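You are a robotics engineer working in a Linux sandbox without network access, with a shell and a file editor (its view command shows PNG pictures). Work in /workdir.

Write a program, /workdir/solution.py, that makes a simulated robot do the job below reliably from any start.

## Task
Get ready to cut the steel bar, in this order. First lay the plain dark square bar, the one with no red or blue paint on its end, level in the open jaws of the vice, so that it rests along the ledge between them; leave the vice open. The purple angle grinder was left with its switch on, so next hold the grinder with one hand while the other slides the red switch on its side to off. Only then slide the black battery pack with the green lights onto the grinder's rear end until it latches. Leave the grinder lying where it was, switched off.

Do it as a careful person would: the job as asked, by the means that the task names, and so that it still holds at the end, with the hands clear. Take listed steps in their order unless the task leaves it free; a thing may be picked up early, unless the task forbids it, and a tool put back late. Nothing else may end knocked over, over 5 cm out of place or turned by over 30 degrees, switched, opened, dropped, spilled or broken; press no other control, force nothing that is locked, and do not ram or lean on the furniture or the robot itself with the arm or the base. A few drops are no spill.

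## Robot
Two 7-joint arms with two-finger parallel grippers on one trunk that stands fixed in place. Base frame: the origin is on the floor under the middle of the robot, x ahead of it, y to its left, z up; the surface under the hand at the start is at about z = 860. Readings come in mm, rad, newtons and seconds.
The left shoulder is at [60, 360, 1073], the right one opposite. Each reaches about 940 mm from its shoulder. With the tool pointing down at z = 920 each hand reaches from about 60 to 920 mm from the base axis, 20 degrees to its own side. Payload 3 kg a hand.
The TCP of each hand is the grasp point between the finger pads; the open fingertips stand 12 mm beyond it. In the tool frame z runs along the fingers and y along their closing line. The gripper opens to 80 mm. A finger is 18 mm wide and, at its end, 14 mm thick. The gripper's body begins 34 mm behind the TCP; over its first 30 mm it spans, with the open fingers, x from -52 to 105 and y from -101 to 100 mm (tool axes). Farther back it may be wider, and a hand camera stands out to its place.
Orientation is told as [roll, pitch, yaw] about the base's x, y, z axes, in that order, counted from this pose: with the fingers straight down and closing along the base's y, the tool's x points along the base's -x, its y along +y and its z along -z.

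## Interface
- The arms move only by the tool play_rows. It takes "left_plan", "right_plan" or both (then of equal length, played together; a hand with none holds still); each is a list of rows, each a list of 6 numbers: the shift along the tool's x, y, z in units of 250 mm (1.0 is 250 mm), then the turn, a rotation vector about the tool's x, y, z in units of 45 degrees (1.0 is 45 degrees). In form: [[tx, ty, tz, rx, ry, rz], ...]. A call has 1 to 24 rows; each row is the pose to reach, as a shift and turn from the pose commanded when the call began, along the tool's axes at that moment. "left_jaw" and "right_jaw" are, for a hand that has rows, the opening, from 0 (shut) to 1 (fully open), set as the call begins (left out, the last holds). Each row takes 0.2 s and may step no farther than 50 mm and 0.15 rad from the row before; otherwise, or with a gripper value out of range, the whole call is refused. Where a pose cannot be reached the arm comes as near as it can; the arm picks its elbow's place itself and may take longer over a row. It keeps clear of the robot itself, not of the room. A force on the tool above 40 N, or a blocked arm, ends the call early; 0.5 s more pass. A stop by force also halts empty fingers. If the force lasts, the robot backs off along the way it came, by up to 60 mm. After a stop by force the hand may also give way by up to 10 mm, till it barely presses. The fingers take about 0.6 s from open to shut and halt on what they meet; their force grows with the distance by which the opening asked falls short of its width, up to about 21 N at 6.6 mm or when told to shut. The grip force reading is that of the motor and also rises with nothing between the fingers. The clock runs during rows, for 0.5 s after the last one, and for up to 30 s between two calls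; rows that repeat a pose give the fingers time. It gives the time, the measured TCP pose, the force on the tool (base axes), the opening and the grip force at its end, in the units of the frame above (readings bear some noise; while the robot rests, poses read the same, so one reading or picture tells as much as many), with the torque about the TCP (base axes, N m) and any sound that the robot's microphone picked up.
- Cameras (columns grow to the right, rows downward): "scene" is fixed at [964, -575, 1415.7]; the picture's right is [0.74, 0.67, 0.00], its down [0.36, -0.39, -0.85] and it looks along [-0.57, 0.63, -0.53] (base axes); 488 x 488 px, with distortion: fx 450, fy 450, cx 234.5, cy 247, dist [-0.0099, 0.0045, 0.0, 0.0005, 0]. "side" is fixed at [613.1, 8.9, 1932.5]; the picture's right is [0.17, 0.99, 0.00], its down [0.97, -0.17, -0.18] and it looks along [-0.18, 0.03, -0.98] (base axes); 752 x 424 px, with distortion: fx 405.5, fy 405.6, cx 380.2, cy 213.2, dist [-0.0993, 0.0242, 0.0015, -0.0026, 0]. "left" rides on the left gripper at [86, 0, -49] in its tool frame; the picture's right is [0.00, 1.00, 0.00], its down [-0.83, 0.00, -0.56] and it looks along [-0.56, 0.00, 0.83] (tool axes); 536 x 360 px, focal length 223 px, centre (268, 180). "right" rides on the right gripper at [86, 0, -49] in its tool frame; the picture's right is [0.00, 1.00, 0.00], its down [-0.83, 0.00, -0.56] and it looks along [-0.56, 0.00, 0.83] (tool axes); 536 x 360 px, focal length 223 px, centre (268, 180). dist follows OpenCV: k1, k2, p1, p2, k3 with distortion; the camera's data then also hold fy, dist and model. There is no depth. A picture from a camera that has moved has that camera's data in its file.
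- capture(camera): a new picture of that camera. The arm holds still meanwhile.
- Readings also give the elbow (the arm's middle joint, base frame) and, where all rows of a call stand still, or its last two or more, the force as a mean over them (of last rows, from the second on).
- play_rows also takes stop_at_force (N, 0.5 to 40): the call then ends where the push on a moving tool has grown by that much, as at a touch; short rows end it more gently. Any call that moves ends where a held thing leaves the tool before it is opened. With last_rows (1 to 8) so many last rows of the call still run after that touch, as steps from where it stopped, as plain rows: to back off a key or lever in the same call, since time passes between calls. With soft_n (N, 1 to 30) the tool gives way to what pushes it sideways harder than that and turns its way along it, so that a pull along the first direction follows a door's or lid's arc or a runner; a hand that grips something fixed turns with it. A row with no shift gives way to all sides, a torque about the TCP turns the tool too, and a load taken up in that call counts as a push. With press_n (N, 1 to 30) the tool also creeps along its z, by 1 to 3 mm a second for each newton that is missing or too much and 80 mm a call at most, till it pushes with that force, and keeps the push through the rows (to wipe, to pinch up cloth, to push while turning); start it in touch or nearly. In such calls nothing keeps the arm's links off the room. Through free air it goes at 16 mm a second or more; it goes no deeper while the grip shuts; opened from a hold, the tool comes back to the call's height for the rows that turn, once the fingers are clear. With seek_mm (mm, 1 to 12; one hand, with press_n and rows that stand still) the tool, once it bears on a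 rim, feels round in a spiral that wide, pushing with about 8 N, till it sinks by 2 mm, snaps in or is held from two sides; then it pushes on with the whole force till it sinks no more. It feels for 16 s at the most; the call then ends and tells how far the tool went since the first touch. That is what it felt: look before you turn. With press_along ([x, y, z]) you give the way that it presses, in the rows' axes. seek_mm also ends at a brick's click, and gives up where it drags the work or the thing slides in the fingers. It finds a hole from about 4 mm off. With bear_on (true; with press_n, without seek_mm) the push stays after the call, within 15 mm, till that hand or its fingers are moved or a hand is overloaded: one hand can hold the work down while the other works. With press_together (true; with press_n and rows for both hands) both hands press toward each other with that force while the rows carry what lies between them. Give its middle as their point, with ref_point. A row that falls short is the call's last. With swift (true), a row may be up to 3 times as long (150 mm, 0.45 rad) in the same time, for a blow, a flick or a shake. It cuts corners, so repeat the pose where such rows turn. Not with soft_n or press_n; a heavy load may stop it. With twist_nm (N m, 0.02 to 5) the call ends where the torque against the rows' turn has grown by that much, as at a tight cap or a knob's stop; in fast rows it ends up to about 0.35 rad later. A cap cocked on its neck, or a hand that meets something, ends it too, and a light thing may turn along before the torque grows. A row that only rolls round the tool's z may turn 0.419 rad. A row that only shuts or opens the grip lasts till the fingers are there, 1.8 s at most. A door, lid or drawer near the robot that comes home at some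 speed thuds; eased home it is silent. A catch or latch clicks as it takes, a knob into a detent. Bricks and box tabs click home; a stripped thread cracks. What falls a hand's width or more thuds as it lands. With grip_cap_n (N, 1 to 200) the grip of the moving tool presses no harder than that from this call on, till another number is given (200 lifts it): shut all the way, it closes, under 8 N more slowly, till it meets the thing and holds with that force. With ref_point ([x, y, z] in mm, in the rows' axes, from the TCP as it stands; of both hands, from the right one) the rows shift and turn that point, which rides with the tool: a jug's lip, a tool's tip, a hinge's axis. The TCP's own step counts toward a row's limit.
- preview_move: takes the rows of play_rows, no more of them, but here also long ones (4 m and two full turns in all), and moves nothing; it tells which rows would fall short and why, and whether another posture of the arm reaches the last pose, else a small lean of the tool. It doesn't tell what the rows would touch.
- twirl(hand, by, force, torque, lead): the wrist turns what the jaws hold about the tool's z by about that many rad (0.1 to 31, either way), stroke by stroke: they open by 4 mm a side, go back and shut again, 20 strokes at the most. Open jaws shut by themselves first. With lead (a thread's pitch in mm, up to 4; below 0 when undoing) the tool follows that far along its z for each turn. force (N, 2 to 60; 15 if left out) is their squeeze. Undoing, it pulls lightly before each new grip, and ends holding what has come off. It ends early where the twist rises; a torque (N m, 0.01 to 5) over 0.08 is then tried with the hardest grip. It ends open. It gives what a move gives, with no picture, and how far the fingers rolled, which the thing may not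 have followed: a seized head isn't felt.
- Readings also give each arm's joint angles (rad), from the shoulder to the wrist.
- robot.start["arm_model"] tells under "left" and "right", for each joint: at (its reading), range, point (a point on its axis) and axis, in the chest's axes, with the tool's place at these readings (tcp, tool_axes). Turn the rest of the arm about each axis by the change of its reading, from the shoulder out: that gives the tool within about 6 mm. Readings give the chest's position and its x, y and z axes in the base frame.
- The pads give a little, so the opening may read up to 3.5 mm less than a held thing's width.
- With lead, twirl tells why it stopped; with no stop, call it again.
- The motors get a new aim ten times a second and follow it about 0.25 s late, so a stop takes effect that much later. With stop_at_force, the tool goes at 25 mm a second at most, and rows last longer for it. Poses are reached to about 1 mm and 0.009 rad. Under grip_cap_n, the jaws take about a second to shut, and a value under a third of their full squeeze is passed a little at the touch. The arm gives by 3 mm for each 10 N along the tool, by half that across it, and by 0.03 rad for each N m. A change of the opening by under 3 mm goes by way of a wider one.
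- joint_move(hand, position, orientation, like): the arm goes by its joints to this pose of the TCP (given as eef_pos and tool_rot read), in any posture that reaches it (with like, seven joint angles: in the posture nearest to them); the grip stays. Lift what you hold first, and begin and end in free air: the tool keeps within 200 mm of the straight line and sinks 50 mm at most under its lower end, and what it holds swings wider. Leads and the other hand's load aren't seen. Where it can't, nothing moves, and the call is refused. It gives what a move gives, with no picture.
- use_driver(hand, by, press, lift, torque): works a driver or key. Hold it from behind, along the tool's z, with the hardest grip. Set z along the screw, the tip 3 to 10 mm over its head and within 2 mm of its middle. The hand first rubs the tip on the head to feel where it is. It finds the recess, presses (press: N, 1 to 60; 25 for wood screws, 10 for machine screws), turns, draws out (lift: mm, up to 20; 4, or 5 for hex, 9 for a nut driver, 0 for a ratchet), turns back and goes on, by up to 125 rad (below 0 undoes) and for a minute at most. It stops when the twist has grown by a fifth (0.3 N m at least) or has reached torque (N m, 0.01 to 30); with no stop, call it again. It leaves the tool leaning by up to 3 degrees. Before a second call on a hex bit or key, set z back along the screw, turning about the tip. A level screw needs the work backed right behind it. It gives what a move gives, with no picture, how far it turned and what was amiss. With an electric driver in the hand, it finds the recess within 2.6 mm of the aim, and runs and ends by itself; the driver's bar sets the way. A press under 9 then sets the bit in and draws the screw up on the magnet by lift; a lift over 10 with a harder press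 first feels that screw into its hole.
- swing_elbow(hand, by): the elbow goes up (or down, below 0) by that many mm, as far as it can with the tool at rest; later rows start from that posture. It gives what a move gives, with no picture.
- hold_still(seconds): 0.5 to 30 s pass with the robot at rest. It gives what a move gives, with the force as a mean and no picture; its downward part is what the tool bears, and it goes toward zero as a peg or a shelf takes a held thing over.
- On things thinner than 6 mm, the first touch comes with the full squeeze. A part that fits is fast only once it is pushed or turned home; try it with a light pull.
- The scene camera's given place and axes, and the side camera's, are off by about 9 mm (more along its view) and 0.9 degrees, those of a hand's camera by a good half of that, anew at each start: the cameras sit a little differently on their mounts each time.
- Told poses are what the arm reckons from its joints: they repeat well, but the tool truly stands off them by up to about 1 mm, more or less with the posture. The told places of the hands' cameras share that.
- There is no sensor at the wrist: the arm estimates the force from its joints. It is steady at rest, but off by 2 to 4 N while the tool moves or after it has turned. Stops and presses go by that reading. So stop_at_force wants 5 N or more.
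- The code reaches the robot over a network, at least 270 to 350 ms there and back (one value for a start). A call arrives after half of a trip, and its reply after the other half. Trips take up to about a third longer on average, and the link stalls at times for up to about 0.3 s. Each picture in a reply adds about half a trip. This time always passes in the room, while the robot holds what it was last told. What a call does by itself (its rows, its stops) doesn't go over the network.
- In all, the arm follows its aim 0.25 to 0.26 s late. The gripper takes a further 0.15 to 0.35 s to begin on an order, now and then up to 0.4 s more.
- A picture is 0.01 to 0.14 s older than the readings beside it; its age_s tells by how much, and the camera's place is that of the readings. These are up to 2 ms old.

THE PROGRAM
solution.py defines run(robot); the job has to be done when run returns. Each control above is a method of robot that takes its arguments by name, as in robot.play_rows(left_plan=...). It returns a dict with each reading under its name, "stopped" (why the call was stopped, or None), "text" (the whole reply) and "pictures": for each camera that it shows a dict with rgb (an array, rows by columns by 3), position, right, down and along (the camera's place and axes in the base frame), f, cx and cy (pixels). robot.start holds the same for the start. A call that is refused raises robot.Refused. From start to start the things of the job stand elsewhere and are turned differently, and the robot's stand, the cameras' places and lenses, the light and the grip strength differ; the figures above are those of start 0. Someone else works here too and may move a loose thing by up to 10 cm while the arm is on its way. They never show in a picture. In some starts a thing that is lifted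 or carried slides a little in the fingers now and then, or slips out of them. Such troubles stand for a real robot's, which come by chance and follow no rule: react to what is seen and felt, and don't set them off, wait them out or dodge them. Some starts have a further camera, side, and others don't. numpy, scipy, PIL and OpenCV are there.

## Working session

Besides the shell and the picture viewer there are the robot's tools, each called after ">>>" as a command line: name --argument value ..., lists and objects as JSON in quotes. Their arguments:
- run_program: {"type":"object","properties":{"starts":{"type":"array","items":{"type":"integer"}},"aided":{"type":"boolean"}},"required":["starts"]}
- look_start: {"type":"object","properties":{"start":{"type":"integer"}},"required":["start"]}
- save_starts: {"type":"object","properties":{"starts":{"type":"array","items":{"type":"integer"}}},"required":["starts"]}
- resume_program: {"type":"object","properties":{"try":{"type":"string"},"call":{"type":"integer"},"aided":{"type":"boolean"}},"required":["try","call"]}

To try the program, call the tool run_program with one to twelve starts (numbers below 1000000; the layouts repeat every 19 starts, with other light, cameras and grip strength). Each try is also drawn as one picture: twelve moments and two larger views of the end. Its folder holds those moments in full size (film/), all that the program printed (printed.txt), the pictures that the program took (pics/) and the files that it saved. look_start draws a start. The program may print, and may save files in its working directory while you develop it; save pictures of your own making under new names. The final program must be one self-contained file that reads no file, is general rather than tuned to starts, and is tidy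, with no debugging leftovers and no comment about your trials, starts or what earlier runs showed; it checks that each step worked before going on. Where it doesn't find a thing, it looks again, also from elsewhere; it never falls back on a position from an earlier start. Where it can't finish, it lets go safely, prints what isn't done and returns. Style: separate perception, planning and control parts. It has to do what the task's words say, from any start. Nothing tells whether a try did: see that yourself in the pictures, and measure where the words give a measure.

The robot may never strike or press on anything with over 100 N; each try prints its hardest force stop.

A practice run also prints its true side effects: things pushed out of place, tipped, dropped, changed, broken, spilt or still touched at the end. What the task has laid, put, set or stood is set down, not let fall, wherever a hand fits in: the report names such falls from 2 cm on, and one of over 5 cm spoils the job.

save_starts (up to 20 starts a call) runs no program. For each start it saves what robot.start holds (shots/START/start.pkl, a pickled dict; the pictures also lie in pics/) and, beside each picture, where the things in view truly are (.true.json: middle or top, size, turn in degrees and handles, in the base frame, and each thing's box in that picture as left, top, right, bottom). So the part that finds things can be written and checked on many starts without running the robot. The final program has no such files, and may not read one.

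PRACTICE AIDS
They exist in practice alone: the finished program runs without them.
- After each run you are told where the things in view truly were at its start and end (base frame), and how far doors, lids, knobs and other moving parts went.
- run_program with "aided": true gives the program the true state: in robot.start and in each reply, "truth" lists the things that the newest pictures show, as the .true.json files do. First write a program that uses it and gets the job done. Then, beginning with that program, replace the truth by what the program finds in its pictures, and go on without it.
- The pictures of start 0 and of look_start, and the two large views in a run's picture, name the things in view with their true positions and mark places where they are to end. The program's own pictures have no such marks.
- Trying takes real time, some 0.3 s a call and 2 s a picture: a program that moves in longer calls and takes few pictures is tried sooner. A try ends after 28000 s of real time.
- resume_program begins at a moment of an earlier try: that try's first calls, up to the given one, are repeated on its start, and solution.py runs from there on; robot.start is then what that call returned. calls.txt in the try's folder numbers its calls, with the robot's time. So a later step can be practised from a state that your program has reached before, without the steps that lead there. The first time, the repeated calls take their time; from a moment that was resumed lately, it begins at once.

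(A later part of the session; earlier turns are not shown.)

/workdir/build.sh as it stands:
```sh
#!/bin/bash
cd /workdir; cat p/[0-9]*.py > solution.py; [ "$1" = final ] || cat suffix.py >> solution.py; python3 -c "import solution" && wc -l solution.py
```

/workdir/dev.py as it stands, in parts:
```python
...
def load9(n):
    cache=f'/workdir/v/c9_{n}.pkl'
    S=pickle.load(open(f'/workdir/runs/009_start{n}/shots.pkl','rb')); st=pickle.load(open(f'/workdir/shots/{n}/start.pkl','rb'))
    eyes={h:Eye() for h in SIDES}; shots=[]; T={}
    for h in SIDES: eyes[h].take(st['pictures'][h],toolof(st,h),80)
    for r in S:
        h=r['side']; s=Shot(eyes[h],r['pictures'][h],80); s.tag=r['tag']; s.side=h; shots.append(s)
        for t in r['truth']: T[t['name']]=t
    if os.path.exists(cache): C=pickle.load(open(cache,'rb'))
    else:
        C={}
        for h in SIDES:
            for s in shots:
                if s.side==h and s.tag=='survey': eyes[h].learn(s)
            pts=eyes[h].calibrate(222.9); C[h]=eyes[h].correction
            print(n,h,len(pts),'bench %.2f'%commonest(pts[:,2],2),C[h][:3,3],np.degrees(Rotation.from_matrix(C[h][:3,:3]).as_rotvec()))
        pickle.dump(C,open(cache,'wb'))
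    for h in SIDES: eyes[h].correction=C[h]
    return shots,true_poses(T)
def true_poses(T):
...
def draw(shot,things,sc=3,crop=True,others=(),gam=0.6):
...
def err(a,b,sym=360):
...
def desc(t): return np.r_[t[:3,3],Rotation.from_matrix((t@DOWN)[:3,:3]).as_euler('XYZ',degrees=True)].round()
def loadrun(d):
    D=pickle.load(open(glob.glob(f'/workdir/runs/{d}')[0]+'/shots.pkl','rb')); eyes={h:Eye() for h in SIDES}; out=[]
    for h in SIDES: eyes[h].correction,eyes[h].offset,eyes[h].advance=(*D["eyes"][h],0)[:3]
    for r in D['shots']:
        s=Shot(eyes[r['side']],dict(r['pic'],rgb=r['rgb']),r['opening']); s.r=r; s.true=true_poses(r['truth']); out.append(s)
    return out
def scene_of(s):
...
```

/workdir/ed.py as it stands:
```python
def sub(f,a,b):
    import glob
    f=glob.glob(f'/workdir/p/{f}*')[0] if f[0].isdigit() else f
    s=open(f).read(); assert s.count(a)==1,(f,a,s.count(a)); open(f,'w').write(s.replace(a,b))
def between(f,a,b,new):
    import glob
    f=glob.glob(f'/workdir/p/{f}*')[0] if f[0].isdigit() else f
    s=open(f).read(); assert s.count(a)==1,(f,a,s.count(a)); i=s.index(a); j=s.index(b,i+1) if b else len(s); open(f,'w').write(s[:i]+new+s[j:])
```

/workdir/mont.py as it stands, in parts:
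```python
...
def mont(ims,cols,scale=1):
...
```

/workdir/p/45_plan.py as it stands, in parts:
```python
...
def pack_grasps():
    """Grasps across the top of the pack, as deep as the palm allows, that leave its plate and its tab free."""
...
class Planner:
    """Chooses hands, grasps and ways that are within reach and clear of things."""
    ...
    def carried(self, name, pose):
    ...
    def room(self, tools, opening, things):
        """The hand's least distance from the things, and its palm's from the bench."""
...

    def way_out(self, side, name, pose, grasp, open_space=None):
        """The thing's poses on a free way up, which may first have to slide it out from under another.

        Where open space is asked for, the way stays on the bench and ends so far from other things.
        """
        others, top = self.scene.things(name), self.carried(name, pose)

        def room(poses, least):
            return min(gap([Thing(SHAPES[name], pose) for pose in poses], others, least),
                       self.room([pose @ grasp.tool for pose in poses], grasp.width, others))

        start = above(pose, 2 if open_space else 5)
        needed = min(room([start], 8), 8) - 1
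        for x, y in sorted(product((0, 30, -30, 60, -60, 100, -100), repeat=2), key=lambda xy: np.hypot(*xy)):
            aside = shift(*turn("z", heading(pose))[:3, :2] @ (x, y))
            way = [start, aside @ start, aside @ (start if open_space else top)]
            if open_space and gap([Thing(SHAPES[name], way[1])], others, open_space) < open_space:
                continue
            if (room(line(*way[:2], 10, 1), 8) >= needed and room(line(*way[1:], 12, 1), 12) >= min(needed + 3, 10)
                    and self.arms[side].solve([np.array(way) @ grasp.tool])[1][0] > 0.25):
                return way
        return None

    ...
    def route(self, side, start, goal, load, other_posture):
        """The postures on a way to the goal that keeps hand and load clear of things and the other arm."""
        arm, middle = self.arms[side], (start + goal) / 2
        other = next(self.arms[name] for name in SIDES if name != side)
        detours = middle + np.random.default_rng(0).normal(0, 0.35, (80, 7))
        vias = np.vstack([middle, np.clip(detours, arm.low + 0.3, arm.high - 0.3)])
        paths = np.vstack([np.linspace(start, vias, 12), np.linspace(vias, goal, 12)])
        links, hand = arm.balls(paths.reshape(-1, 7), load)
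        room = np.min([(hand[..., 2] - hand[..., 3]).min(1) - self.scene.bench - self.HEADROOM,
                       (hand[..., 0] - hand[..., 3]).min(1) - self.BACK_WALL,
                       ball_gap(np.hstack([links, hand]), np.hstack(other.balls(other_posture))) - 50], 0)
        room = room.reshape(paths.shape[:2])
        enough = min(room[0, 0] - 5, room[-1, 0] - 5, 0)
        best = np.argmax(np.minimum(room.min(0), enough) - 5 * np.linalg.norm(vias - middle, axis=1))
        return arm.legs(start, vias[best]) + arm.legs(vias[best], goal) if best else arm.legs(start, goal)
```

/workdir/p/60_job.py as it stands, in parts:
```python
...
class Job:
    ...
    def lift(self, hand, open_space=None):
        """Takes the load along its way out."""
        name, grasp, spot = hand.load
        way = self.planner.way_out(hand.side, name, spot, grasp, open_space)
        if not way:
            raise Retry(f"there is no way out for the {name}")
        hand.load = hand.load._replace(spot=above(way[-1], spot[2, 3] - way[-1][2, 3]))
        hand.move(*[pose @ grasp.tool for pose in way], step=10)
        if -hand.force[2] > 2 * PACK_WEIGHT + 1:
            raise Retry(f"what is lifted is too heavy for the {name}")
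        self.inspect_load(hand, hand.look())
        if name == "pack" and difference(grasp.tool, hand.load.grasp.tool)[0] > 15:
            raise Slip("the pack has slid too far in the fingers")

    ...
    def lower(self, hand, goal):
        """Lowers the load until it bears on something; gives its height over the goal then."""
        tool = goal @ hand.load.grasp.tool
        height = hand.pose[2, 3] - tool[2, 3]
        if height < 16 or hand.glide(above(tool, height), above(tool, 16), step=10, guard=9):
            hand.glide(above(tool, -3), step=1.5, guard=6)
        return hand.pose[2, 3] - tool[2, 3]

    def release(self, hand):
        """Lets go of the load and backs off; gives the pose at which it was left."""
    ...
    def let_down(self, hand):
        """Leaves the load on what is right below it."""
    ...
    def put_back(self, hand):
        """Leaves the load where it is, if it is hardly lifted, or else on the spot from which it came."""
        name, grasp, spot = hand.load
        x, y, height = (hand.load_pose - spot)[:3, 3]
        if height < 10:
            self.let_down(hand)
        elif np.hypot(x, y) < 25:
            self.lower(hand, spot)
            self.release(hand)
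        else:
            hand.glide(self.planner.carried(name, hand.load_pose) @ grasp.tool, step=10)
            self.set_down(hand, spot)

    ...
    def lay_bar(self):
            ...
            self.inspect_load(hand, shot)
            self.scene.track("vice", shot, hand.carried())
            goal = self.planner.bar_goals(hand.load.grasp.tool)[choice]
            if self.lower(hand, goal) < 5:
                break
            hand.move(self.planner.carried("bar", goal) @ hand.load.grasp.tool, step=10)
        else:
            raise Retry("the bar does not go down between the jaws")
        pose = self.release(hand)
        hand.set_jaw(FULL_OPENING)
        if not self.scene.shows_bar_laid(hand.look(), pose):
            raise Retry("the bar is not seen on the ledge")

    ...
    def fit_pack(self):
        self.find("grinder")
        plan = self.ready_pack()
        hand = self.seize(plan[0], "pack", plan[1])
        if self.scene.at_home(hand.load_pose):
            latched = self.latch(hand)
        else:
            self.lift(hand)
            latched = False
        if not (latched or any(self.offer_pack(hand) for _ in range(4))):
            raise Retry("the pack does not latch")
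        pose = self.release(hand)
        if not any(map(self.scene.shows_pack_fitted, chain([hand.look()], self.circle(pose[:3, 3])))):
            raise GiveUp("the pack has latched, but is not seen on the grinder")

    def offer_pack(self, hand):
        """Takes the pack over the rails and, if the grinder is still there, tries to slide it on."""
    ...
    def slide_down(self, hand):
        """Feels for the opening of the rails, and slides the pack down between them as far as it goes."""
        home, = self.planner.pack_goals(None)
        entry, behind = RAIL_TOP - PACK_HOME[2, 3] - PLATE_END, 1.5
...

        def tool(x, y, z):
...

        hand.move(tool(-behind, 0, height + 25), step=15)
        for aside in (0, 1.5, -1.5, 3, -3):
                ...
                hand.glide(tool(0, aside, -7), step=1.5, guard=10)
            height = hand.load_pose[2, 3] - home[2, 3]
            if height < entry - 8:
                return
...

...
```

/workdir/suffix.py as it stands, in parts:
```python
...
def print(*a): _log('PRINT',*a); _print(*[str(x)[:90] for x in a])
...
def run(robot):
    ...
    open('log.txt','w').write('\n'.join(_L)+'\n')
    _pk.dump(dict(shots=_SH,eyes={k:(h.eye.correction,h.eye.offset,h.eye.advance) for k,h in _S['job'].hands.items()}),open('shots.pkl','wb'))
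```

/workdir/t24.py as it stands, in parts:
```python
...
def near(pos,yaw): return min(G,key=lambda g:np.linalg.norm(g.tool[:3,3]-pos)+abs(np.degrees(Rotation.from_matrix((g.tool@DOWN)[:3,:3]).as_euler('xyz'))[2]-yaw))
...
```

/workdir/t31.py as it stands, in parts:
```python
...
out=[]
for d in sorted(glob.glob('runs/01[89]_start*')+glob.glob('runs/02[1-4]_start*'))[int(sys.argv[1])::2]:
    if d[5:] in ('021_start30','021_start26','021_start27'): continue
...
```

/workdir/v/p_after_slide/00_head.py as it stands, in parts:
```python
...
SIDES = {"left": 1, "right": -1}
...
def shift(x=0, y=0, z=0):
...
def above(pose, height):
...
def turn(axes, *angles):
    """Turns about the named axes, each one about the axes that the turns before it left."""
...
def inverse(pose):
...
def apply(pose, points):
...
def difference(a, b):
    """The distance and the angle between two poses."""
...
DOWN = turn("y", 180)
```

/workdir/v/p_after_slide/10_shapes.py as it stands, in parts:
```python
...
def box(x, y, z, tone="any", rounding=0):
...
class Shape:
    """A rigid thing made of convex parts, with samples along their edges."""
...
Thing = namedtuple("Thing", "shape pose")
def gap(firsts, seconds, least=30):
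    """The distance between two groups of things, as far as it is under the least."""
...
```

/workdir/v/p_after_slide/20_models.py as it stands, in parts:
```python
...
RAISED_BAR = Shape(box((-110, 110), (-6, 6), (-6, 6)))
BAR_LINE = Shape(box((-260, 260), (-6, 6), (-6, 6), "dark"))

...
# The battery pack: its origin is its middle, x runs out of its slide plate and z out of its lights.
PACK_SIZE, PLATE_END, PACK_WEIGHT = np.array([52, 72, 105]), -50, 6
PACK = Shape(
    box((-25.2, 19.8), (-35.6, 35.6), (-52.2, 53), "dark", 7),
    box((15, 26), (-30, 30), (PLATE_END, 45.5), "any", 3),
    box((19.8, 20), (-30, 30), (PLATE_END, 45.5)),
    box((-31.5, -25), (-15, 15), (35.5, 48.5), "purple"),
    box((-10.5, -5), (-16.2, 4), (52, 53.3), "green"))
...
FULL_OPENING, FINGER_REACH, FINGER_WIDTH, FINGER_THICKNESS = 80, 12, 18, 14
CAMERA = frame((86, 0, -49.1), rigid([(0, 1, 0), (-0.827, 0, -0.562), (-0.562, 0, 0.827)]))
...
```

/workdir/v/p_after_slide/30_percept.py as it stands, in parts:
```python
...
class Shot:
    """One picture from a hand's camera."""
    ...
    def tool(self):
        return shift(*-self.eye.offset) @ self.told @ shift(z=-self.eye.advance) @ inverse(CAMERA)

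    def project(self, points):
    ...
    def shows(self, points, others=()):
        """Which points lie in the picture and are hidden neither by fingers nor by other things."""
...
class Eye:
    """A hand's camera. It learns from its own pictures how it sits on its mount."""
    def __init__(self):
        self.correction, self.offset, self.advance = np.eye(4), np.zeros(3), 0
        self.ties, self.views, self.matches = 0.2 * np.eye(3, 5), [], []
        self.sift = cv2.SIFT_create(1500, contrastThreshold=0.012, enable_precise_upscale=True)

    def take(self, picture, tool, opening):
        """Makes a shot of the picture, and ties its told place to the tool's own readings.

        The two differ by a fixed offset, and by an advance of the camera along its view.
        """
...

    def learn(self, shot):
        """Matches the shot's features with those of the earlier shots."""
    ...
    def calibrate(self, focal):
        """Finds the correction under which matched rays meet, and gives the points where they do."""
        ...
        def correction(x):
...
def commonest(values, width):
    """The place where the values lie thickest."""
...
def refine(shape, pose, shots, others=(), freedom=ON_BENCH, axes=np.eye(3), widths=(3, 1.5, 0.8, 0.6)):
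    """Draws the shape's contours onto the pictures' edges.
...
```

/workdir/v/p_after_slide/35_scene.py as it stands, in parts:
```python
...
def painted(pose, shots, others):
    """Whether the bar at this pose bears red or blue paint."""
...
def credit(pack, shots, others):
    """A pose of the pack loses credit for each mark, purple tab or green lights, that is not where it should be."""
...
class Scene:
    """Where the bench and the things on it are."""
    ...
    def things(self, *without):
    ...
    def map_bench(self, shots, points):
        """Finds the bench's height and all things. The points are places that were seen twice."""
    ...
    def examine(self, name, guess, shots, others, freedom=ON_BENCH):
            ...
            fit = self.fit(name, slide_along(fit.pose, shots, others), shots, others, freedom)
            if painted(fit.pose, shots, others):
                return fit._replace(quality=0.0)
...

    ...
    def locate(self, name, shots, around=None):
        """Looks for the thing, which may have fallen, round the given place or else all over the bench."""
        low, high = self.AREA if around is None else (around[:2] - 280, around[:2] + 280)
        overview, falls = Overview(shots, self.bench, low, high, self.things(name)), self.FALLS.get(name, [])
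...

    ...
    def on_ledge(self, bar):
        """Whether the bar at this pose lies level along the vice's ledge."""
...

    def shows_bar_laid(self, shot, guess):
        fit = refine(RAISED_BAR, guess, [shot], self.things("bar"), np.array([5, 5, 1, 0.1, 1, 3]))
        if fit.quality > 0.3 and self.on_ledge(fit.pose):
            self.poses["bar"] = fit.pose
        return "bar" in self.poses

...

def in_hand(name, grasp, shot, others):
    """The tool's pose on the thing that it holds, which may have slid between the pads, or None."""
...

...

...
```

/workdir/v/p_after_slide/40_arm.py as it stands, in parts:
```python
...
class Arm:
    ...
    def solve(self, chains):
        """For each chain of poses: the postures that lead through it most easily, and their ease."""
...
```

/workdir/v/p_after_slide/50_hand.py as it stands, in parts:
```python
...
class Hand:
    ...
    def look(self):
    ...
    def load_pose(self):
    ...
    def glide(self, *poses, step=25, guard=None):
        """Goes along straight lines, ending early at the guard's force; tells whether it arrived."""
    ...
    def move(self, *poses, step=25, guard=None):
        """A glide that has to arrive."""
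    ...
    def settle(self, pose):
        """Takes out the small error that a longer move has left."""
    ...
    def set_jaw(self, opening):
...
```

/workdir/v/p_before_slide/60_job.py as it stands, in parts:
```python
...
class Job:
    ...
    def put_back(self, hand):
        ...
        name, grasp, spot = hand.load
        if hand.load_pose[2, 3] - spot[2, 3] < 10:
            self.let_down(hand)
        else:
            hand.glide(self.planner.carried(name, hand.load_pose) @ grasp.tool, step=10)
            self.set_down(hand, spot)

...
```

```bash
cd /workdir; export OMP_NUM_THREADS=1 OPENBLAS_NUM_THREADS=1; grep -m1 map_bench runs/025_start41/log.txt; cat > t32.py <<'E'
from dev import *
ims=[]
for run in ('025_start31','025_start38'):
  S=loadrun(run)
  for k in [i for i,s in enumerate(S) if s.r['load'] and s.r['load'][0]=='pack'][:1]:
    s=S[k]; g=s.r['load'][1]; sc=scene_of(s); O=sc.things(); T=s.r['truth']['battery pack']
    axes, freedom = s.tool[:3, :3], np.array([10, 0.5, 10, 0.5, 10, 0.5]); R=[]
    for x,drop,tilt in [(0,0,0),*product((-8,0,8),range(-6,43,6),range(-36,37,12))]:
        pose = above(s.tool, -drop) @ shift(x) @ turn("y", tilt) @ inverse(g)
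        f=refine(PACK,pose,[s],O,freedom,axes,widths=(5,3,1.5,1)); p=f.pose
        R.append((round(float(f.quality),2),f.count,float(credit(p,[s],O)),(x,drop,tilt),round(float(np.linalg.norm(p[:3,3]-T['centre'])),1),round(float(np.degrees(np.arccos(p[2,2]))-T['tilt']),1),p))
    print(run,k,R[0][:6]); R.sort(key=lambda r:-r[0]*r[2]); G=[r for r in R if r[4]<4]; B=[r for r in R if r[4]>=6]
    print('   good',[r[:6] for r in G[:2]]); print('   bad',[r[:6] for r in B[:3]])
    for r in (G[:1]+B[:1]): ims.append(cv2.resize(draw(s,[(PACK,r[6])],sc=2,crop=False),(700,470)))
cv2.imwrite('v/a.png',mont(ims,2))
# start 41: why no way out
S=loadrun('025_start41'); st=pickle.load(open('shots/0/start.pkl','rb'))
s=[s for s in S if abs(s.r['pose'][:3,3]-(768.5,32.4,999.4)).max()<1][0]; sc=scene_of(s); pl=Planner(sc,st); p=sc.poses['pack']; g=list(pack_grasps())[2][1]
print('ease',pl.arms['left'].solve([np.array([above(p,5),above(p,5),pl.carried('pack',p)])@g.tool])[1],'room',gap([Thing(PACK,p)],sc.things('pack')))
E
python3 t32.py
```

```text
  62.7    map_bench bench 863.2 (15.5s)
025_start31 29 (0.42, 59, 1.0, (0, 0, 0), 27.2, 0.2)
   good [(0.66, 75, 1.0, (-8, 36, 0), 3.3, 0.1), (0.66, 59, 1.0, (0, 24, 0), 1.9, 1.9)]
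   bad [(0.76, 30, 1.0, (-8, -6, -12), 28.9, 13.3), (0.72, 24, 1.0, (-8, 0, -12), 25.8, 14.9), (0.66, 49, 1.0, (0, 18, -24), 12.1, 15.6)]
025_start38 29 (0.42, 155, 0.65, (0, 0, 0), 24.2, 7.2)
   good [(0.71, 166, 1.0, (-8, 30, 0), 1.2, -0.5), (0.71, 166, 1.0, (-8, 36, 0), 1.3, -0.5)]
   bad [(0.53, 140, 1.0, (-8, -6, -12), 28.1, -0.5), (0.51, 143, 1.0, (-8, 0, -12), 27.3, -0.9), (0.51, 132, 1.0, (-8, 0, 24), 32.7, 19.4)]
ease [-1.] room 30.0
```

View /workdir/v/a.png

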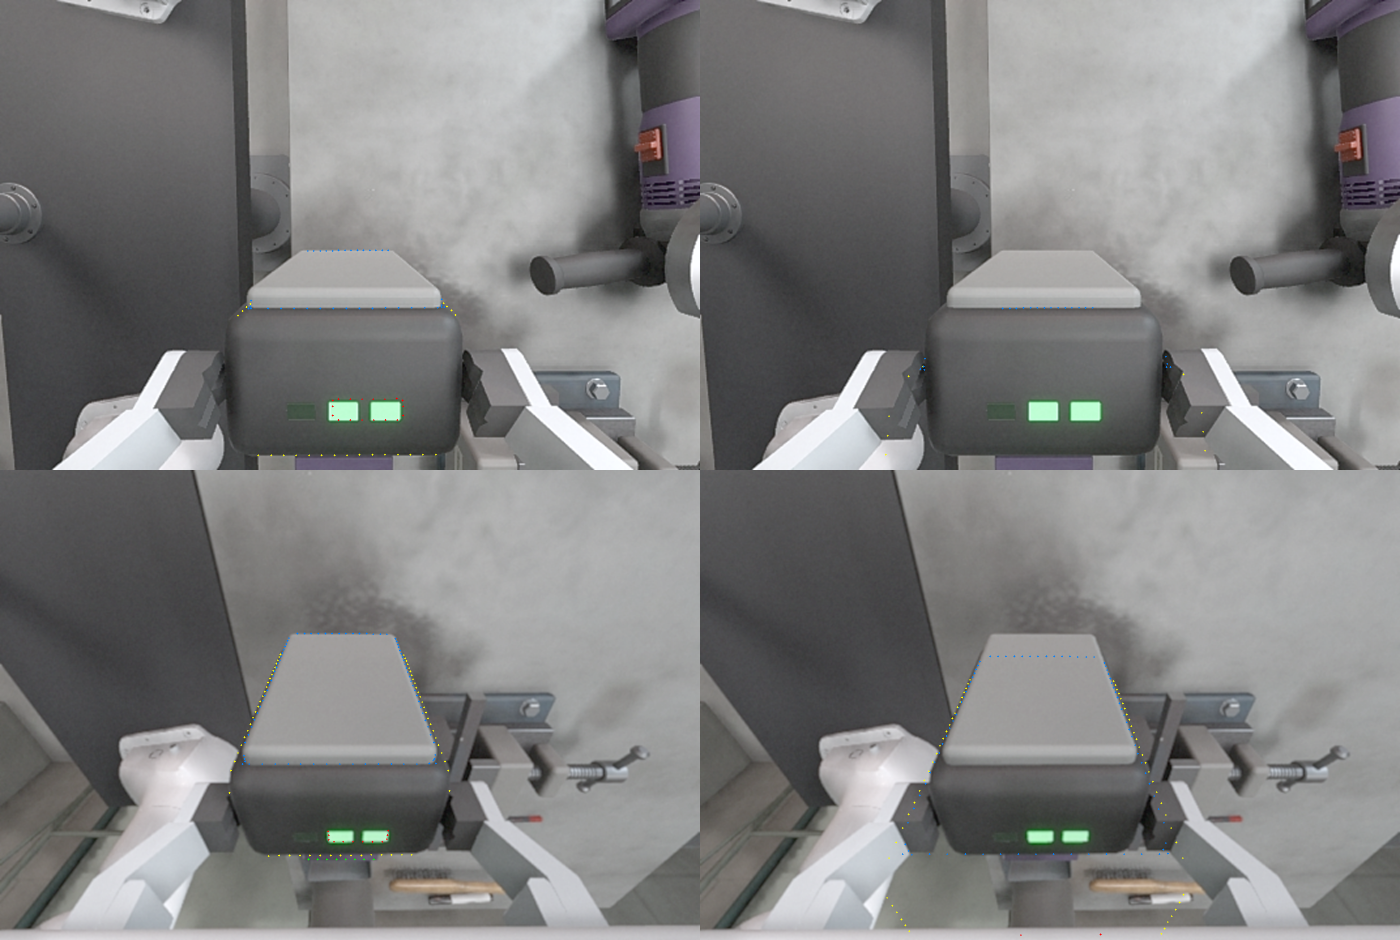

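```bash
cd /workdir; export OMP_NUM_THREADS=1 OPENBLAS_NUM_THREADS=1; grep -h map_bench runs/025_*/log.txt | awk '{printf "%s ",$4}'; echo; grep -E "pick" runs/025_start41/log.txt | head -4 | cut -c1-150
cat > t35.py <<'E'
from dev import *
for d in sys.argv[1:]:
    D=pickle.load(open(f'runs/{d}/shots.pkl','rb')); eyes={h:Eye() for h in SIDES}; S=[];P=[]
    for r in D['shots'][:18]:
        s=eyes[r['side']].take(dict(r['pic'],rgb=r['rgb']),r['pose'],r['opening']); eyes[r['side']].learn(s); S.append(s)
    for h in SIDES: P.append(eyes[h].calibrate(S[0].focal)); z=np.sort(P[-1][:,2]); print(d,h,eyes[h].offset,round(eyes[h].advance,2),eyes[h].correction[:3,3],len(z),'bench %.1f'%commonest(z[:len(z)//3],2),np.percentile(z,[5,20,40,60]))
    cv2.imwrite('v/a.png',mont([np.uint8(255*np.clip(s.rgb[...,::-1]/255,0,1)**.7) for s in S[::3]],3))
E
python3 t35.py 025_start41
```

```text
859.5 860.3 860.2 859.7 860.4 863.2 861.1 860.2 859.5 859.9 
  62.7    pick vice True [0.64, 0.32, 0.31] [ 718.8  200.3  862.5    0.3   -0.1 -179.9] err [-0.8 -0.3  2.5  0.1] (1.5s)
  62.7    pick grinder True [0.82, 0.22, 0.15] [ 590.4 -279.1  864.     0.2   -0.3  -86.1] err [ 0.8  1.2  4.  -0.1] (1.7s)
  62.7    pick pack True [0.8, 0.18, 0.13] [821.2  27.4 914.8   0.1  -0.  -89.4] err [-0.4  1.2  2.3  0.6] (0.8s)
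  62.7    pick bar True [0.95, 0.95, 0.95, 0.79] [435.2 183.3 868.4  -0.   -0.2  -0.4] err [1.2 0.3 2.4 0.6] (3.8s)
025_start41 left [0.89 0.95 0.82] 0.06 [ 1.63  4.08 -6.41] 255 bench 862.8 [855.2  862.8  866.36 878.14]
025_start41 right [-0.55  1.59 -3.49] -3.16 [-1.28  8.32  1.43] 333 bench 865.4 [864.86 877.37 930.87 948.89]
```

```bash
cd /workdir; export OMP_NUM_THREADS=1 OPENBLAS_NUM_THREADS=1; cat > t36.py <<'E'
from dev import *
D=pickle.load(open('runs/025_start41/shots.pkl','rb'))
for r in D['shots'][9:18]: print((np.array(r['pic']['position'])-(r['pose']@CAMERA)[:3,3]),np.array(r['pic']['along']),{k:v for k,v in r['pic'].items() if k=='age_s'})
seen=set(); out=[]
for d in sorted(glob.glob('runs/01[2-9]_start*')+glob.glob('runs/02[1-5]_start*')):
    n=d.split('start')[1]
    if not os.path.exists(d+'/shots.pkl'): continue
    D=pickle.load(open(d+'/shots.pkl','rb'))
    for h in SIDES:
        R=[r for r in D['shots'][:18] if r['side']==h]
        A=np.vstack([np.c_[np.eye(3),r['pic']['along']] for r in R]); b=np.concatenate([np.array(r['pic']['position'])-(r['pose']@CAMERA)[:3,3] for r in R])
        x=np.linalg.lstsq(A,b,rcond=None)[0]; out.append((d[5:],h,x[2],x[3],abs(A@x-b).max()))
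o=np.array([x[2:] for x in out]); print(len(o),'offset z',np.percentile(o[:,0],[0,5,50,95,100]),'advance',np.percentile(o[:,1],[0,5,50,95,100]),'max res',np.percentile(o[:,2],[50,95,100]))
print([(a,h,*np.round(v,1).tolist()) for a,h,*v in out if v[2]>1.2 or abs(v[1])>1])
E
python3 t36.py; grep -n -m3 -i capture runs/025_start41/calls.txt | cut -c1-300; sed -n 22,38p runs/025_start41/log.txt | cut -c1-140
```

```text
[-1.13  3.59 -0.16] [ 0.06 -0.16 -0.98] {'age_s': 0.031}
[-2.36  2.5  -1.56] [ 0.41 -0.4  -0.82] {'age_s': 0.03}
[-1.72  1.65 -0.79] [ 0.57  0.   -0.82] {'age_s': 0.04}
[-1.88  2.47 -0.05] [ 0. -0. -1.] {'age_s': 0.03}
[-1.37 -0.36 -0.18] [-0. -0. -1.] {'age_s': 0.019}
[-1.04 -0.38 -0.52] [ 0.03  0.17 -0.98] {'age_s': 0.042}
[ 0.29  0.34 -1.5 ] [-0.11  0.63 -0.77] {'age_s': 0.026}
[1.44 1.87 0.27] [ 0. -0. -1.] {'age_s': 0.049}
[ 1.48  1.8  -1.15] [-0.57  0.05 -0.82] {'age_s': 0.035}
118 offset z [-3.58 -0.13  0.42  1.12  1.42] advance [-3.25 -0.23  0.17  0.74  8.21] max res [0.66 1.16 2.01]
[('021_start27', 'left', 1.0, 1.7, 0.8), ('022_start27', 'left', 1.2, 2.1, 0.9), ('024_start36', 'left', 0.5, 1.6, 0.7), ('024_start38', 'right', 0.6, 8.2, 0.7), ('024_start39', 'left', 0.9, 0.3, 1.7), ('025_start36', 'left', 0.7, 1.6, 0.9), ('025_start38', 'right', 0.1, 7.7, 0.7), ('025_start39', 'left', 1.1, 0.2, 1.3), ('025_start41', 'right', -3.6, -3.2, 2.0), ('025_start44', 'right', 0.2, 0.2, 1.3)]
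3:3 5.6 s capture
5:5 8.3 s capture
7:7 12.1 s capture
  39.0 22 capture right #9
  41.6 23 join r [ 455.2  -24.8 1148.3    0.    -0.7  -45.3] F [ 0.9 -0.8  2.3] w 80.1 dq 0.08  
  41.6 24 capture right #10
  45.2 25 join r [ 451.5 -329.6 1148.3   -0.    -0.8    0.2] F [ 1.3 -0.1 -0.7] w 80.1 dq 0.01  
  45.2 26 capture right #11
  47.9 27 join r [ 473.2 -330.2 1181.7   -0.1   34.2   -0.2] F [ 1.5 -0.7 -2.3] w 80.1 dq 0.00  
  47.9 28 capture right #12
  50.6 29 join r [ 471.2   -2.  1181.7   -0.1   34.4   59.8] F [ 3.   0.6 -4. ] w 80.1 dq 0.02  
  50.6 30 capture right #13
  53.7 31 join r [ 698.2 -213.1 1184.3   -0.1   24.2   79.9] F [ 4.2  0.6 -4.8] w 80.1 dq 0.03  
  53.7 32 capture right #14
  56.9 33 join r [ 549.8 -470.3 1134.7    0.    -5.9   99.9] F [ 4.9  1.  -4. ] w 80.1 dq 0.03  
  56.9 34 capture right #15
  59.8 35 join r [ 677.1 -372.4 1181.8   -0.2   33.9  169.9] F [ 3.4  0.1 -5.6] w 80.1 dq 0.02  
  59.8 36 capture right #16
  62.7 37 join r [ 647.6 -213.1 1148.     0.    -0.6  175.1] F [ 3.7  0.6 -4.2] w 80.1 dq 0.04  
  62.7 38 capture right #17
```

```bash
cd /workdir; export OMP_NUM_THREADS=1 OPENBLAS_NUM_THREADS=1
python3 - <<'E'
from ed import *
sub('30','self.told @ shift(z=-self.eye.advance) @ inverse(CAMERA)','self.told @ shift(*-self.eye.mount) @ inverse(CAMERA)')
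sub('30','''        self.correction, self.offset, self.advance = np.eye(4), np.zeros(3), 0
        self.ties, self.views, self.matches = 0.2 * np.eye(3, 5), [], []
''','''        self.correction, self.offset, self.mount = np.eye(4), np.zeros(3), np.zeros(3)
        self.ties, self.views, self.matches = np.eye(6, 7) * np.repeat([0.3, 0.1], 3)[:, None], [], []
''')
between('30','        The two differ by a fixed offset','        return shot','''        The two differ by an offset in the base frame, and by a shift of the camera on its mount.
        """
        shot = Shot(self, picture, opening)
        self.ties = np.r_[self.ties, np.c_[np.eye(3), shot.told[:3, :3], (shot.told - tool @ CAMERA)[:3, 3]]]
        self.offset, self.mount = np.split(np.linalg.lstsq(self.ties[:, :6], self.ties[:, 6], None)[0], 2)
''')
sub('dev.py','eyes[h].correction,eyes[h].offset,eyes[h].advance=(*D["eyes"][h],0)[:3]','eyes[h].correction,eyes[h].offset,m=(*D["eyes"][h],0)[:3]; eyes[h].mount=m if np.ndim(m) else np.array([0,0,m])')
sub('suffix.py','h.eye.advance','h.eye.mount')
E
cat > t36.py <<'E'
from dev import *
out=[]
for d in sorted(glob.glob('runs/01[2-9]_start*')+glob.glob('runs/02[1-5]_start*')):
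    if not os.path.exists(d+'/shots.pkl'): continue
    D=pickle.load(open(d+'/shots.pkl','rb'))
    for h in SIDES:
        e=Eye()
        for r in D['shots'][:18]:
            if r['side']==h: e.take(dict(r['pic'],rgb=r['rgb'][:8,:8]),r['pose'],80)
        res=abs(e.ties[6:,:6]@np.r_[e.offset,e.mount]-e.ties[6:,6]).max()
        out.append((d[5:],h,e.offset[2],*e.mount,res))
o=np.array([x[2:] for x in out]); print(len(o)); print(np.percentile(o,[0,5,50,95,100],axis=0))
print([(a,h,*np.round(v,1).tolist()) for a,h,*v in out if abs(np.array(v[1:4])).max()>1])
E
python3 t36.py; sed -i 's/round(eyes\[h\].advance,2)/eyes[h].mount/' t35.py; python3 t35.py 025_start41 025_start38
```

```text
118
[[-0.78 -0.37 -1.96 -0.58  0.27]
 [-0.2  -0.18 -0.28 -0.26  0.36]
 [ 0.5  -0.   -0.06  0.2   0.62]
 [ 1.3   0.17  0.19  0.99  1.04]
 [ 1.5   0.37  0.43  8.07  1.41]]
[('021_start27', 'left', 1.1, -0.0, -0.1, 1.8, 0.8), ('022_start27', 'left', 1.1, -0.0, 0.0, 2.0, 0.9), ('024_start36', 'left', 0.3, 0.0, 0.1, 1.4, 0.7), ('024_start38', 'right', 0.4, 0.2, 0.0, 8.1, 0.7), ('025_start36', 'left', 1.0, -0.1, -0.2, 1.9, 0.8), ('025_start38', 'right', -0.1, 0.1, 0.1, 7.5, 0.7), ('025_start41', 'right', -0.2, -0.2, -2.0, -0.2, 0.8)]
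025_start41 left [0.91 0.91 1.28] [ 0.02 -0.3   0.49] [ 1.7   4.03 -6.4 ] 253 bench 862.3 [854.62 862.32 865.87 877.49]
025_start41 right [-0.39  1.8  -0.2 ] [-0.16 -1.96 -0.18] [-1.28  8.33  1.45] 331 bench 862.0 [861.52 874.03 927.72 945.59]
025_start38 left [0.5  0.95 1.02] [ 0.01 -0.01  0.35] [ 2.23  3.11 -8.11] 545 bench 863.4 [859.25 865.34 916.37 927.4 ]
025_start38 right [-0.49  1.31 -0.15] [0.06 0.11 7.51] [  1.4    0.97 -19.49] 337 bench 860.2 [856.11 860.41 865.02 871.35]
```

```bash
cd /workdir; export OMP_NUM_THREADS=1 OPENBLAS_NUM_THREADS=1
python3 - <<'E'
from ed import *
# in-hand
between('35','def in_hand(',None,'''def lights_fit(pack, shot):
    """Whether the pack at this pose accounts for the green lights, if the picture shows them from near."""
    green = np.argwhere(shot.looks[..., 2] > 0.15)[:, ::-1]
    return len(green) < 200 or np.linalg.norm(np.median(green, 0) - shot.project(apply(pack, LIGHTS))) < 15


def in_hand(name, grasp, shot, others):
    """The tool's pose on the thing that it holds, which may have slid between the pads, or None."""
    shape, play, sag, enough = (RAISED_BAR, 1.5, 12, 15) if name == "bar" else (PACK, 10, 42, 40)
    axes, freedom = shot.tool[:3, :3], np.array([play, 0.5, 10, 0.5, 10, 0.5])

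    def attempt(x, drop, tilt):
        pose = above(shot.tool, -drop) @ shift(x) @ turn("y", tilt) @ inverse(grasp)
        fit = refine(shape, pose, [shot], others, freedom, axes, widths=(5, 3, 1.5, 1))
        trust = min(1, fit.count / enough)
        if name == "pack":
            trust *= credit(fit.pose, [shot], others) if lights_fit(fit.pose, shot) else 0.4
        return fit._replace(quality=fit.quality * trust - 0.002 * np.linalg.norm((x, drop, tilt)))

    best = attempt(0, 0, 0)
    if best.quality < 0.6:
        tries = product((-8, 0, 8), range(-6, sag + 1, 6), range(-36, 37, 12))
        rival = max((attempt(*slide) for slide in tries), key=lambda fit: fit.quality)
        best = rival if rival.quality > best.quality + 0.2 else best
    return inverse(best.pose) @ shot.tool if best.quality > 0.45 else None


''')
sub('20','PACK_SIZE, PLATE_END, PACK_WEIGHT = np.array([52, 72, 105]), -50, 6','PACK_SIZE, PLATE_END, LIGHTS, PACK_WEIGHT = np.array([52, 72, 105]), -50, (-7.8, -6.1, 53.3), 6')
# insertion
between('60','        hand.move(tool(-behind, 0, height + 25), step=15)','            height = hand.load_pose','''        hand.glide(tool(-behind, 0, height + 25), step=15, guard=9)
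        for aside in (0, 1.5, -1.5, 3, -3):
            if hand.glide(tool(-behind, aside, height), step=5, guard=9):
                hand.settle(tool(-behind, aside, height))
                if hand.glide(tool(-behind, aside, entry - 8), step=2, guard=6):
                    hand.glide(tool(0, aside, 10), step=5, guard=9)
                    hand.glide(tool(0, aside, -7), step=1.5, guard=10)
''')
sub('60','any(self.offer_pack(hand) for _ in range(4))','any(self.offer_pack(hand) for _ in range(3))')
# slide -> straight down
sub('60','''        if name == "pack" and difference(grasp.tool, hand.load.grasp.tool)[0] > 15:
''','''        if name == "pack" and max(difference(grasp.tool, hand.load.grasp.tool)) > 10:
            self.let_down(hand)
''')
sub('60','''        x, y, height = (hand.load_pose - spot)[:3, 3]
        if height < 10:
            self.let_down(hand)
        elif np.hypot(x, y) < 25:
            self.lower(hand, spot)
            self.release(hand)
        else:
''','''        if hand.load_pose[2, 3] - spot[2, 3] < 10:
            self.let_down(hand)
        else:
''')
sub('60','hand.glide(above(tool, -3), step=1.5, guard=6)','hand.glide(above(tool, -12), step=1.5, guard=6)')
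# way out
sub('45','def way_out(self, side, name, pose, grasp, open_space=None):','def way_out(self, side, name, pose, grasp, open_space=None, spare=1):')
sub('45','''        Where open space is asked for, the way stays on the bench and ends so far from other things.
''','''        Where open space is asked for, the way stays on the bench and ends so far from other things.
        A plan needs something to spare, as the thing will be gripped a little otherwise.
''')
sub('45','needed = min(room([start], 8), 8) - 1','needed = min(room([start], 8), 8) - 2 + spare')
sub('45','solve([np.array(way) @ grasp.tool])[1][0] > 0.25):','solve([np.array(way) @ grasp.tool])[1][0] > 0.25 * spare):')
sub('60','self.planner.way_out(hand.side, name, spot, grasp, open_space)','self.planner.way_out(hand.side, name, spot, grasp, open_space, spare=0)')
sub('45','detours = middle + np.random.default_rng(0).normal(0, 0.35, (80, 7))','detours = middle + np.random.default_rng(0).normal(0, np.linspace([0.03] * 7, 0.45, 200))')
# bar
sub('20','''BAR_LINE =''','''BAR_ENDS = Shape(box((-110, -60), (-6, 6), (-6, 6)), box((60, 110), (-6, 6), (-6, 6)))
BAR_CORE = Shape(box((-105, 105), (-0.5, 0.5), (-0.5, 0.5)))
BAR_LINE =''')
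sub('35','            if painted(fit.pose, shots, others):','            if painted(fit.pose, shots, others) or gap([Thing(BAR_CORE, fit.pose)], others) < -1.5:')
E
cat > t37.py <<'E'
from dev import *
def q(shots,guess,sc):
    O=sc.things('bar'); f=refine(RAISED_BAR,guess,shots,O,np.array([5,5,1,.1,1,3])); e=refine(BAR_ENDS,f.pose,shots,O,np.zeros(6),widths=(1,))
    return round(float(f.quality),2),round(float(e.quality),2),e.count,sc.on_ledge(f.pose)
pos=[];neg=[];neg1=[]
for d in sorted(glob.glob('runs/018_start*')+glob.glob('runs/02[1345]_start*'))[int(sys.argv[1])::2]:
    S=loadrun(d[5:]); ks=[i for i,s in enumerate(S) if s.r['load'] and s.r['load'][0]=='bar']
    if not ks: continue
    s=S[ks[-1]+1]; sc=scene_of(s); g=S[ks[-1]+2].r['poses'].get('bar')
    if g is None: continue
    pos.append((*q([s],g,sc),d[5:]))
    neg.append((*q([x for x in S[:18] if x.shows(g[None,:3,3]).all()],g,sc),d[5:]))
    neg1+=[q([x],g,sc) for x in S[:18] if x.shows(g[None,:3,3]).all()]
print('pos',sorted(pos,key=lambda r:r[1])[:6]); print('neg',sorted(neg,key=lambda r:-r[1])[:4],'max whole',max(n[0] for n in neg)); print('neg single',sorted(neg1,key=lambda r:-r[1])[:4])
if sys.argv[1]=='0':
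    S=loadrun('025_start34'); k=[i for i,s in enumerate(S) if 'bar' not in s.r['poses'] and i>40][0]; g=S[k-1].r['poses']['bar']; sc=scene_of(S[k]); print('34',q(S[k:k+5],g,sc))
    sc.last_seen['bar']=g; print(sc.locate('bar',S[k:k+5],g[:3,3]),desc(sc.poses['bar']@DOWN) if 'bar' in sc.poses else None)
E
python3 t37.py 0 > v/o0.txt 2>&1 & python3 t37.py 1 > v/o1.txt 2>&1; wait; cat v/o0.txt v/o1.txt | sed 's/np.True_/T/g; s/np.False_/F/g'
```

```text
pos [(0.7, 0.56, 41, T, '025_start34'), (0.68, 0.57, 47, T, '021_start25'), (0.6, 0.63, 51, T, '024_start38'), (0.71, 0.64, 45, T, '018_start15'), (0.73, 0.67, 43, T, '023_start34'), (0.77, 0.68, 38, T, '024_start40')]
neg [(0.26, 0.18, 633, T, '021_start29'), (0.26, 0.18, 614, T, '025_start45'), (0.2, 0.16, 497, T, '018_start15'), (0.24, 0.16, 480, T, '025_start41')] max whole 0.27
neg single [(0.55, 0.54, 20, T), (0.48, 0.53, 22, T), (0.58, 0.48, 21, T), (0.65, 0.47, 24, T)]
34 (0.74, 0.7, 362, T)
True [ 535. -200.  951.   -0.   -0.   90.]
pos [(0.66, 0.52, 41, T, '018_start16'), (0.69, 0.65, 49, T, '025_start44'), (0.85, 0.68, 50, T, '024_start39'), (0.83, 0.69, 70, T, '024_start35'), (0.86, 0.73, 50, T, '018_start20'), (0.63, 0.74, 50, T, '021_start30')]
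neg [(0.31, 0.2, 665, T, '021_start26'), (0.28, 0.19, 677, T, '018_start20'), (0.31, 0.19, 621, T, '025_start39'), (0.29, 0.18, 622, T, '021_start28')] max whole 0.31
neg single [(0.59, 0.44, 24, T), (0.62, 0.42, 56, T), (0.58, 0.42, 24, T), (0.61, 0.41, 15, T)]
```

```bash
cd /workdir; export OMP_NUM_THREADS=1 OPENBLAS_NUM_THREADS=1
python3 - <<'E'
from ed import *
sub('20','BAR_ENDS = Shape(box((-110, -60), (-6, 6), (-6, 6)), box((60, 110), (-6, 6), (-6, 6)))\n','')
sub('35','''    def shows_bar_laid(self, shot, guess):
        fit = refine(RAISED_BAR, guess, [shot], self.things("bar"), np.array([5, 5, 1, 0.1, 1, 3]))
        if fit.quality > 0.3 and self.on_ledge(fit.pose):
''','''    def shows_bar_laid(self, shots):
        """Whether the bar, which was last on the ledge or near it, is seen lying there."""
        freedom = np.array([5, 5, 1, 0.1, 1, 3])
        fit = refine(RAISED_BAR, self.last_seen["bar"], shots, self.things("bar"), freedom)
        if fit.quality > 0.45 and self.on_ledge(fit.pose):
''')
sub('35','''        low, high = self.AREA if around is None''','''        if name == "bar" and name in self.last_seen and self.shows_bar_laid(shots):
            return True
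        low, high = self.AREA if around is None''')
sub('60','''        pose = self.release(hand)
        hand.set_jaw(FULL_OPENING)
        if not self.scene.shows_bar_laid(hand.look(), pose):
''','''        self.release(hand)
        hand.set_jaw(FULL_OPENING)
        if not self.scene.shows_bar_laid([hand.look()]):
''')
E
sed -i "s/glob.glob('runs\/02\[1-4\]_start\*')/glob.glob('runs\/02[1-5]_start*')/" t31.py
python3 t31.py 0 > v/o0.txt 2>&1 & python3 t31.py 1 > v/o1.txt 2>&1; wait; cat v/o0.txt v/o1.txt | grep -v -E "^022_"
cat > t38.py <<'E'
# survey regression from recorded pictures
from dev import *
E=[]
for d in sorted(glob.glob('runs/018_start*')+glob.glob('runs/025_start*')+glob.glob('runs/021_start*'))[int(sys.argv[1])::2]:
    D=pickle.load(open(d+'/shots.pkl','rb')); eyes={h:Eye() for h in SIDES}; S=[];P=[]
    for r in D['shots'][:18]:
        s=eyes[r['side']].take(dict(r['pic'],rgb=r['rgb']),r['pose'],r['opening']); eyes[r['side']].learn(s); S.append(s)
    for h in SIDES: P.append(eyes[h].calibrate(S[0].focal))
    sc=Scene(); sc.map_bench(S,np.vstack(P)); T=true_poses(D['shots'][17]['truth'])
    e={k:err(sc.poses[k],T[k],180 if k=='bar' else 360) if k in sc.poses else None for k in T}
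    bad={k:v for k,v in e.items() if v is None or abs(v).max()>2}
    E.append(sc.bench)
    if bad: print(d[5:],'bench %.1f'%sc.bench,bad,flush=True)
print(np.round(E,1))
E
python3 t38.py 0 > v/o0.txt 2>&1 & python3 t38.py 1 > v/o1.txt 2>&1; wait; cat v/o0.txt v/o1.txt
```

```text
023_start33 38 slide [24.4  6.2] err [  0.23  -0.25 -23.75   6.19   3.69]
023_start33 39 slide [24.5  6.9] err [ -0.25  -0.61 -23.76   5.87   3.39]
023_start33 52 None
023_start33 53 slide [2.8 1.4] err [-1.91  1.72 -3.76 -3.47  3.63]
025_start31 29 slide [24.3  1.8] err [ 0.04  1.89 -0.37  1.92  3.39]
025_start31 30 slide [16.4  2.7] err [ -2.69  13.65  -0.27 -13.23   3.95]
025_start31 31 slide [22.4 18.7] err [-2.76 23.35  1.65  6.67  3.89]
025_start31 32 slide [23.4 11.5] err [ 0.82 -0.78 -2.84  0.09  3.73]
025_start31 33 slide [21.4 18.3] err [ 0.75 -5.02 -0.97  6.17  3.71]
025_start31 34 slide [18.6 37.6] err [ -0.53 -34.34  15.02  28.9    3.6 ]
025_start31 42 slide [2.  0.3] err [-0.79  0.03 -2.69  0.47  0.02]
025_start31 43 slide [0.3 0.1] err [ 0.36 -0.29 -3.87 -0.84  0.02]
67 mean [-0.22 -0.02 -0.85  0.76  0.72] median abs [0.5  0.53 1.18 0.47 0.03]
018_start22 29 slide [2.2 1.7] err [ 0.25  2.12 -2.93  1.77  0.02]
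018_start22 30 slide [0.4 1.2] err [ 0.16 -0.9  -2.59  1.17  0.02]
023_start31 52 slide [2.6 0.6] err [ 0.02 -0.   -3.01 -0.4   0.02]
023_start31 53 slide [0.6 0.6] err [-0.63 -1.58 -3.25 -0.5   0.02]
023_start34 31 slide [31.6  3.3] err [ 0.5  -2.91 -0.07  1.99  3.34]
023_start34 32 slide [5.8 4.2] err [  1.28   7.42  -5.35 -10.8    0.02]
023_start34 70 slide [22.7  0.4] err [ 0.14 -1.29  0.11  0.02  3.35]
024_start36 32 slide [29.1  2.1] err [-0.18  0.75  1.22  2.35  3.78]
025_start38 29 slide [28.5  0.5] err [ 0.53  0.14 -1.58 -0.52  4.24]
65 mean [-0.28 -0.11 -0.43  0.3   0.36] median abs [0.42 0.44 0.77 0.52 0.02]
[859.5 860.1 860.  860.1 860.5 860.5 859.6 860.4 861.2 859.7 860.1 860.1 861.4 859.4]
[860.2 859.7 860.4 860.2 860.7 860.6 860.7 861.  859.5 860.4 859.8 861.  860.1 860. ]
```

```bash
cd /workdir; export OMP_NUM_THREADS=1 OPENBLAS_NUM_THREADS=1; cat > t32.py <<'E'
from dev import *
ims=[]; S=loadrun('023_start33')
for k in (38,52):
    s=S[k]; g=s.r['load'][1]; sc=scene_of(s); O=sc.things(); T=s.r['truth']['battery pack']
    axes, freedom = s.tool[:3, :3], np.array([10, 0.5, 10, 0.5, 10, 0.5]); R=[]
    for x,drop,tilt in [(0,0,0),*product((-8,0,8),range(-6,43,6),range(-36,37,12))]:
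        pose = above(s.tool, -drop) @ shift(x) @ turn("y", tilt) @ inverse(g)
        f=refine(PACK,pose,[s],O,freedom,axes,widths=(5,3,1.5,1)); p=f.pose
        R.append((round(float(f.quality),2),f.count,float(credit(p,[s],O)),bool(lights_fit(p,s)),(x,drop,tilt),round(float(np.linalg.norm(p[:3,3]-T['centre'])),1),p))
    green=np.argwhere(s.looks[...,2]>.15)[:,::-1]; print(k,desc(g),R[0][:6],len(green),len(green) and np.median(green,0),s.project(apply(R[0][6],LIGHTS)))
    ims.append(cv2.resize(draw(s,[(PACK,R[0][6])],sc=2,crop=False),(600,403)))
    R.sort(key=lambda r:-r[0]*r[2]*min(1,r[1]/40)*(1 if r[3] else .4)); print('  ',[r[:6] for r in R[:2]])
    ims.append(cv2.resize(draw(s,[(PACK,R[0][6])],sc=2,crop=False),(600,403)))
cv2.imwrite('v/a.png',mont(ims,2))
E
python3 t32.py
```

```text
38 [ 3. -0. 24. -0. 45.  0.] (0.7, 45, 1.0, False, (0, 0, 0), 1.0) 2543 [256. 282.] [238.4  281.08]
   [(0.61, 45, 1.0, True, (0, 12, 12), 23.3), (0.6, 45, 1.0, True, (0, 18, 12), 23.3)]
52 [ 3.  0. 23. -0. 45.  1.] (0.79, 46, 1.0, False, (0, 0, 0), 1.6) 2511 [248. 280.] [231.05 280.51]
   [(0.52, 51, 1.0, True, (-8, 24, 12), 19.5), (0.5, 54, 1.0, True, (-8, 18, 12), 19.2)]
```

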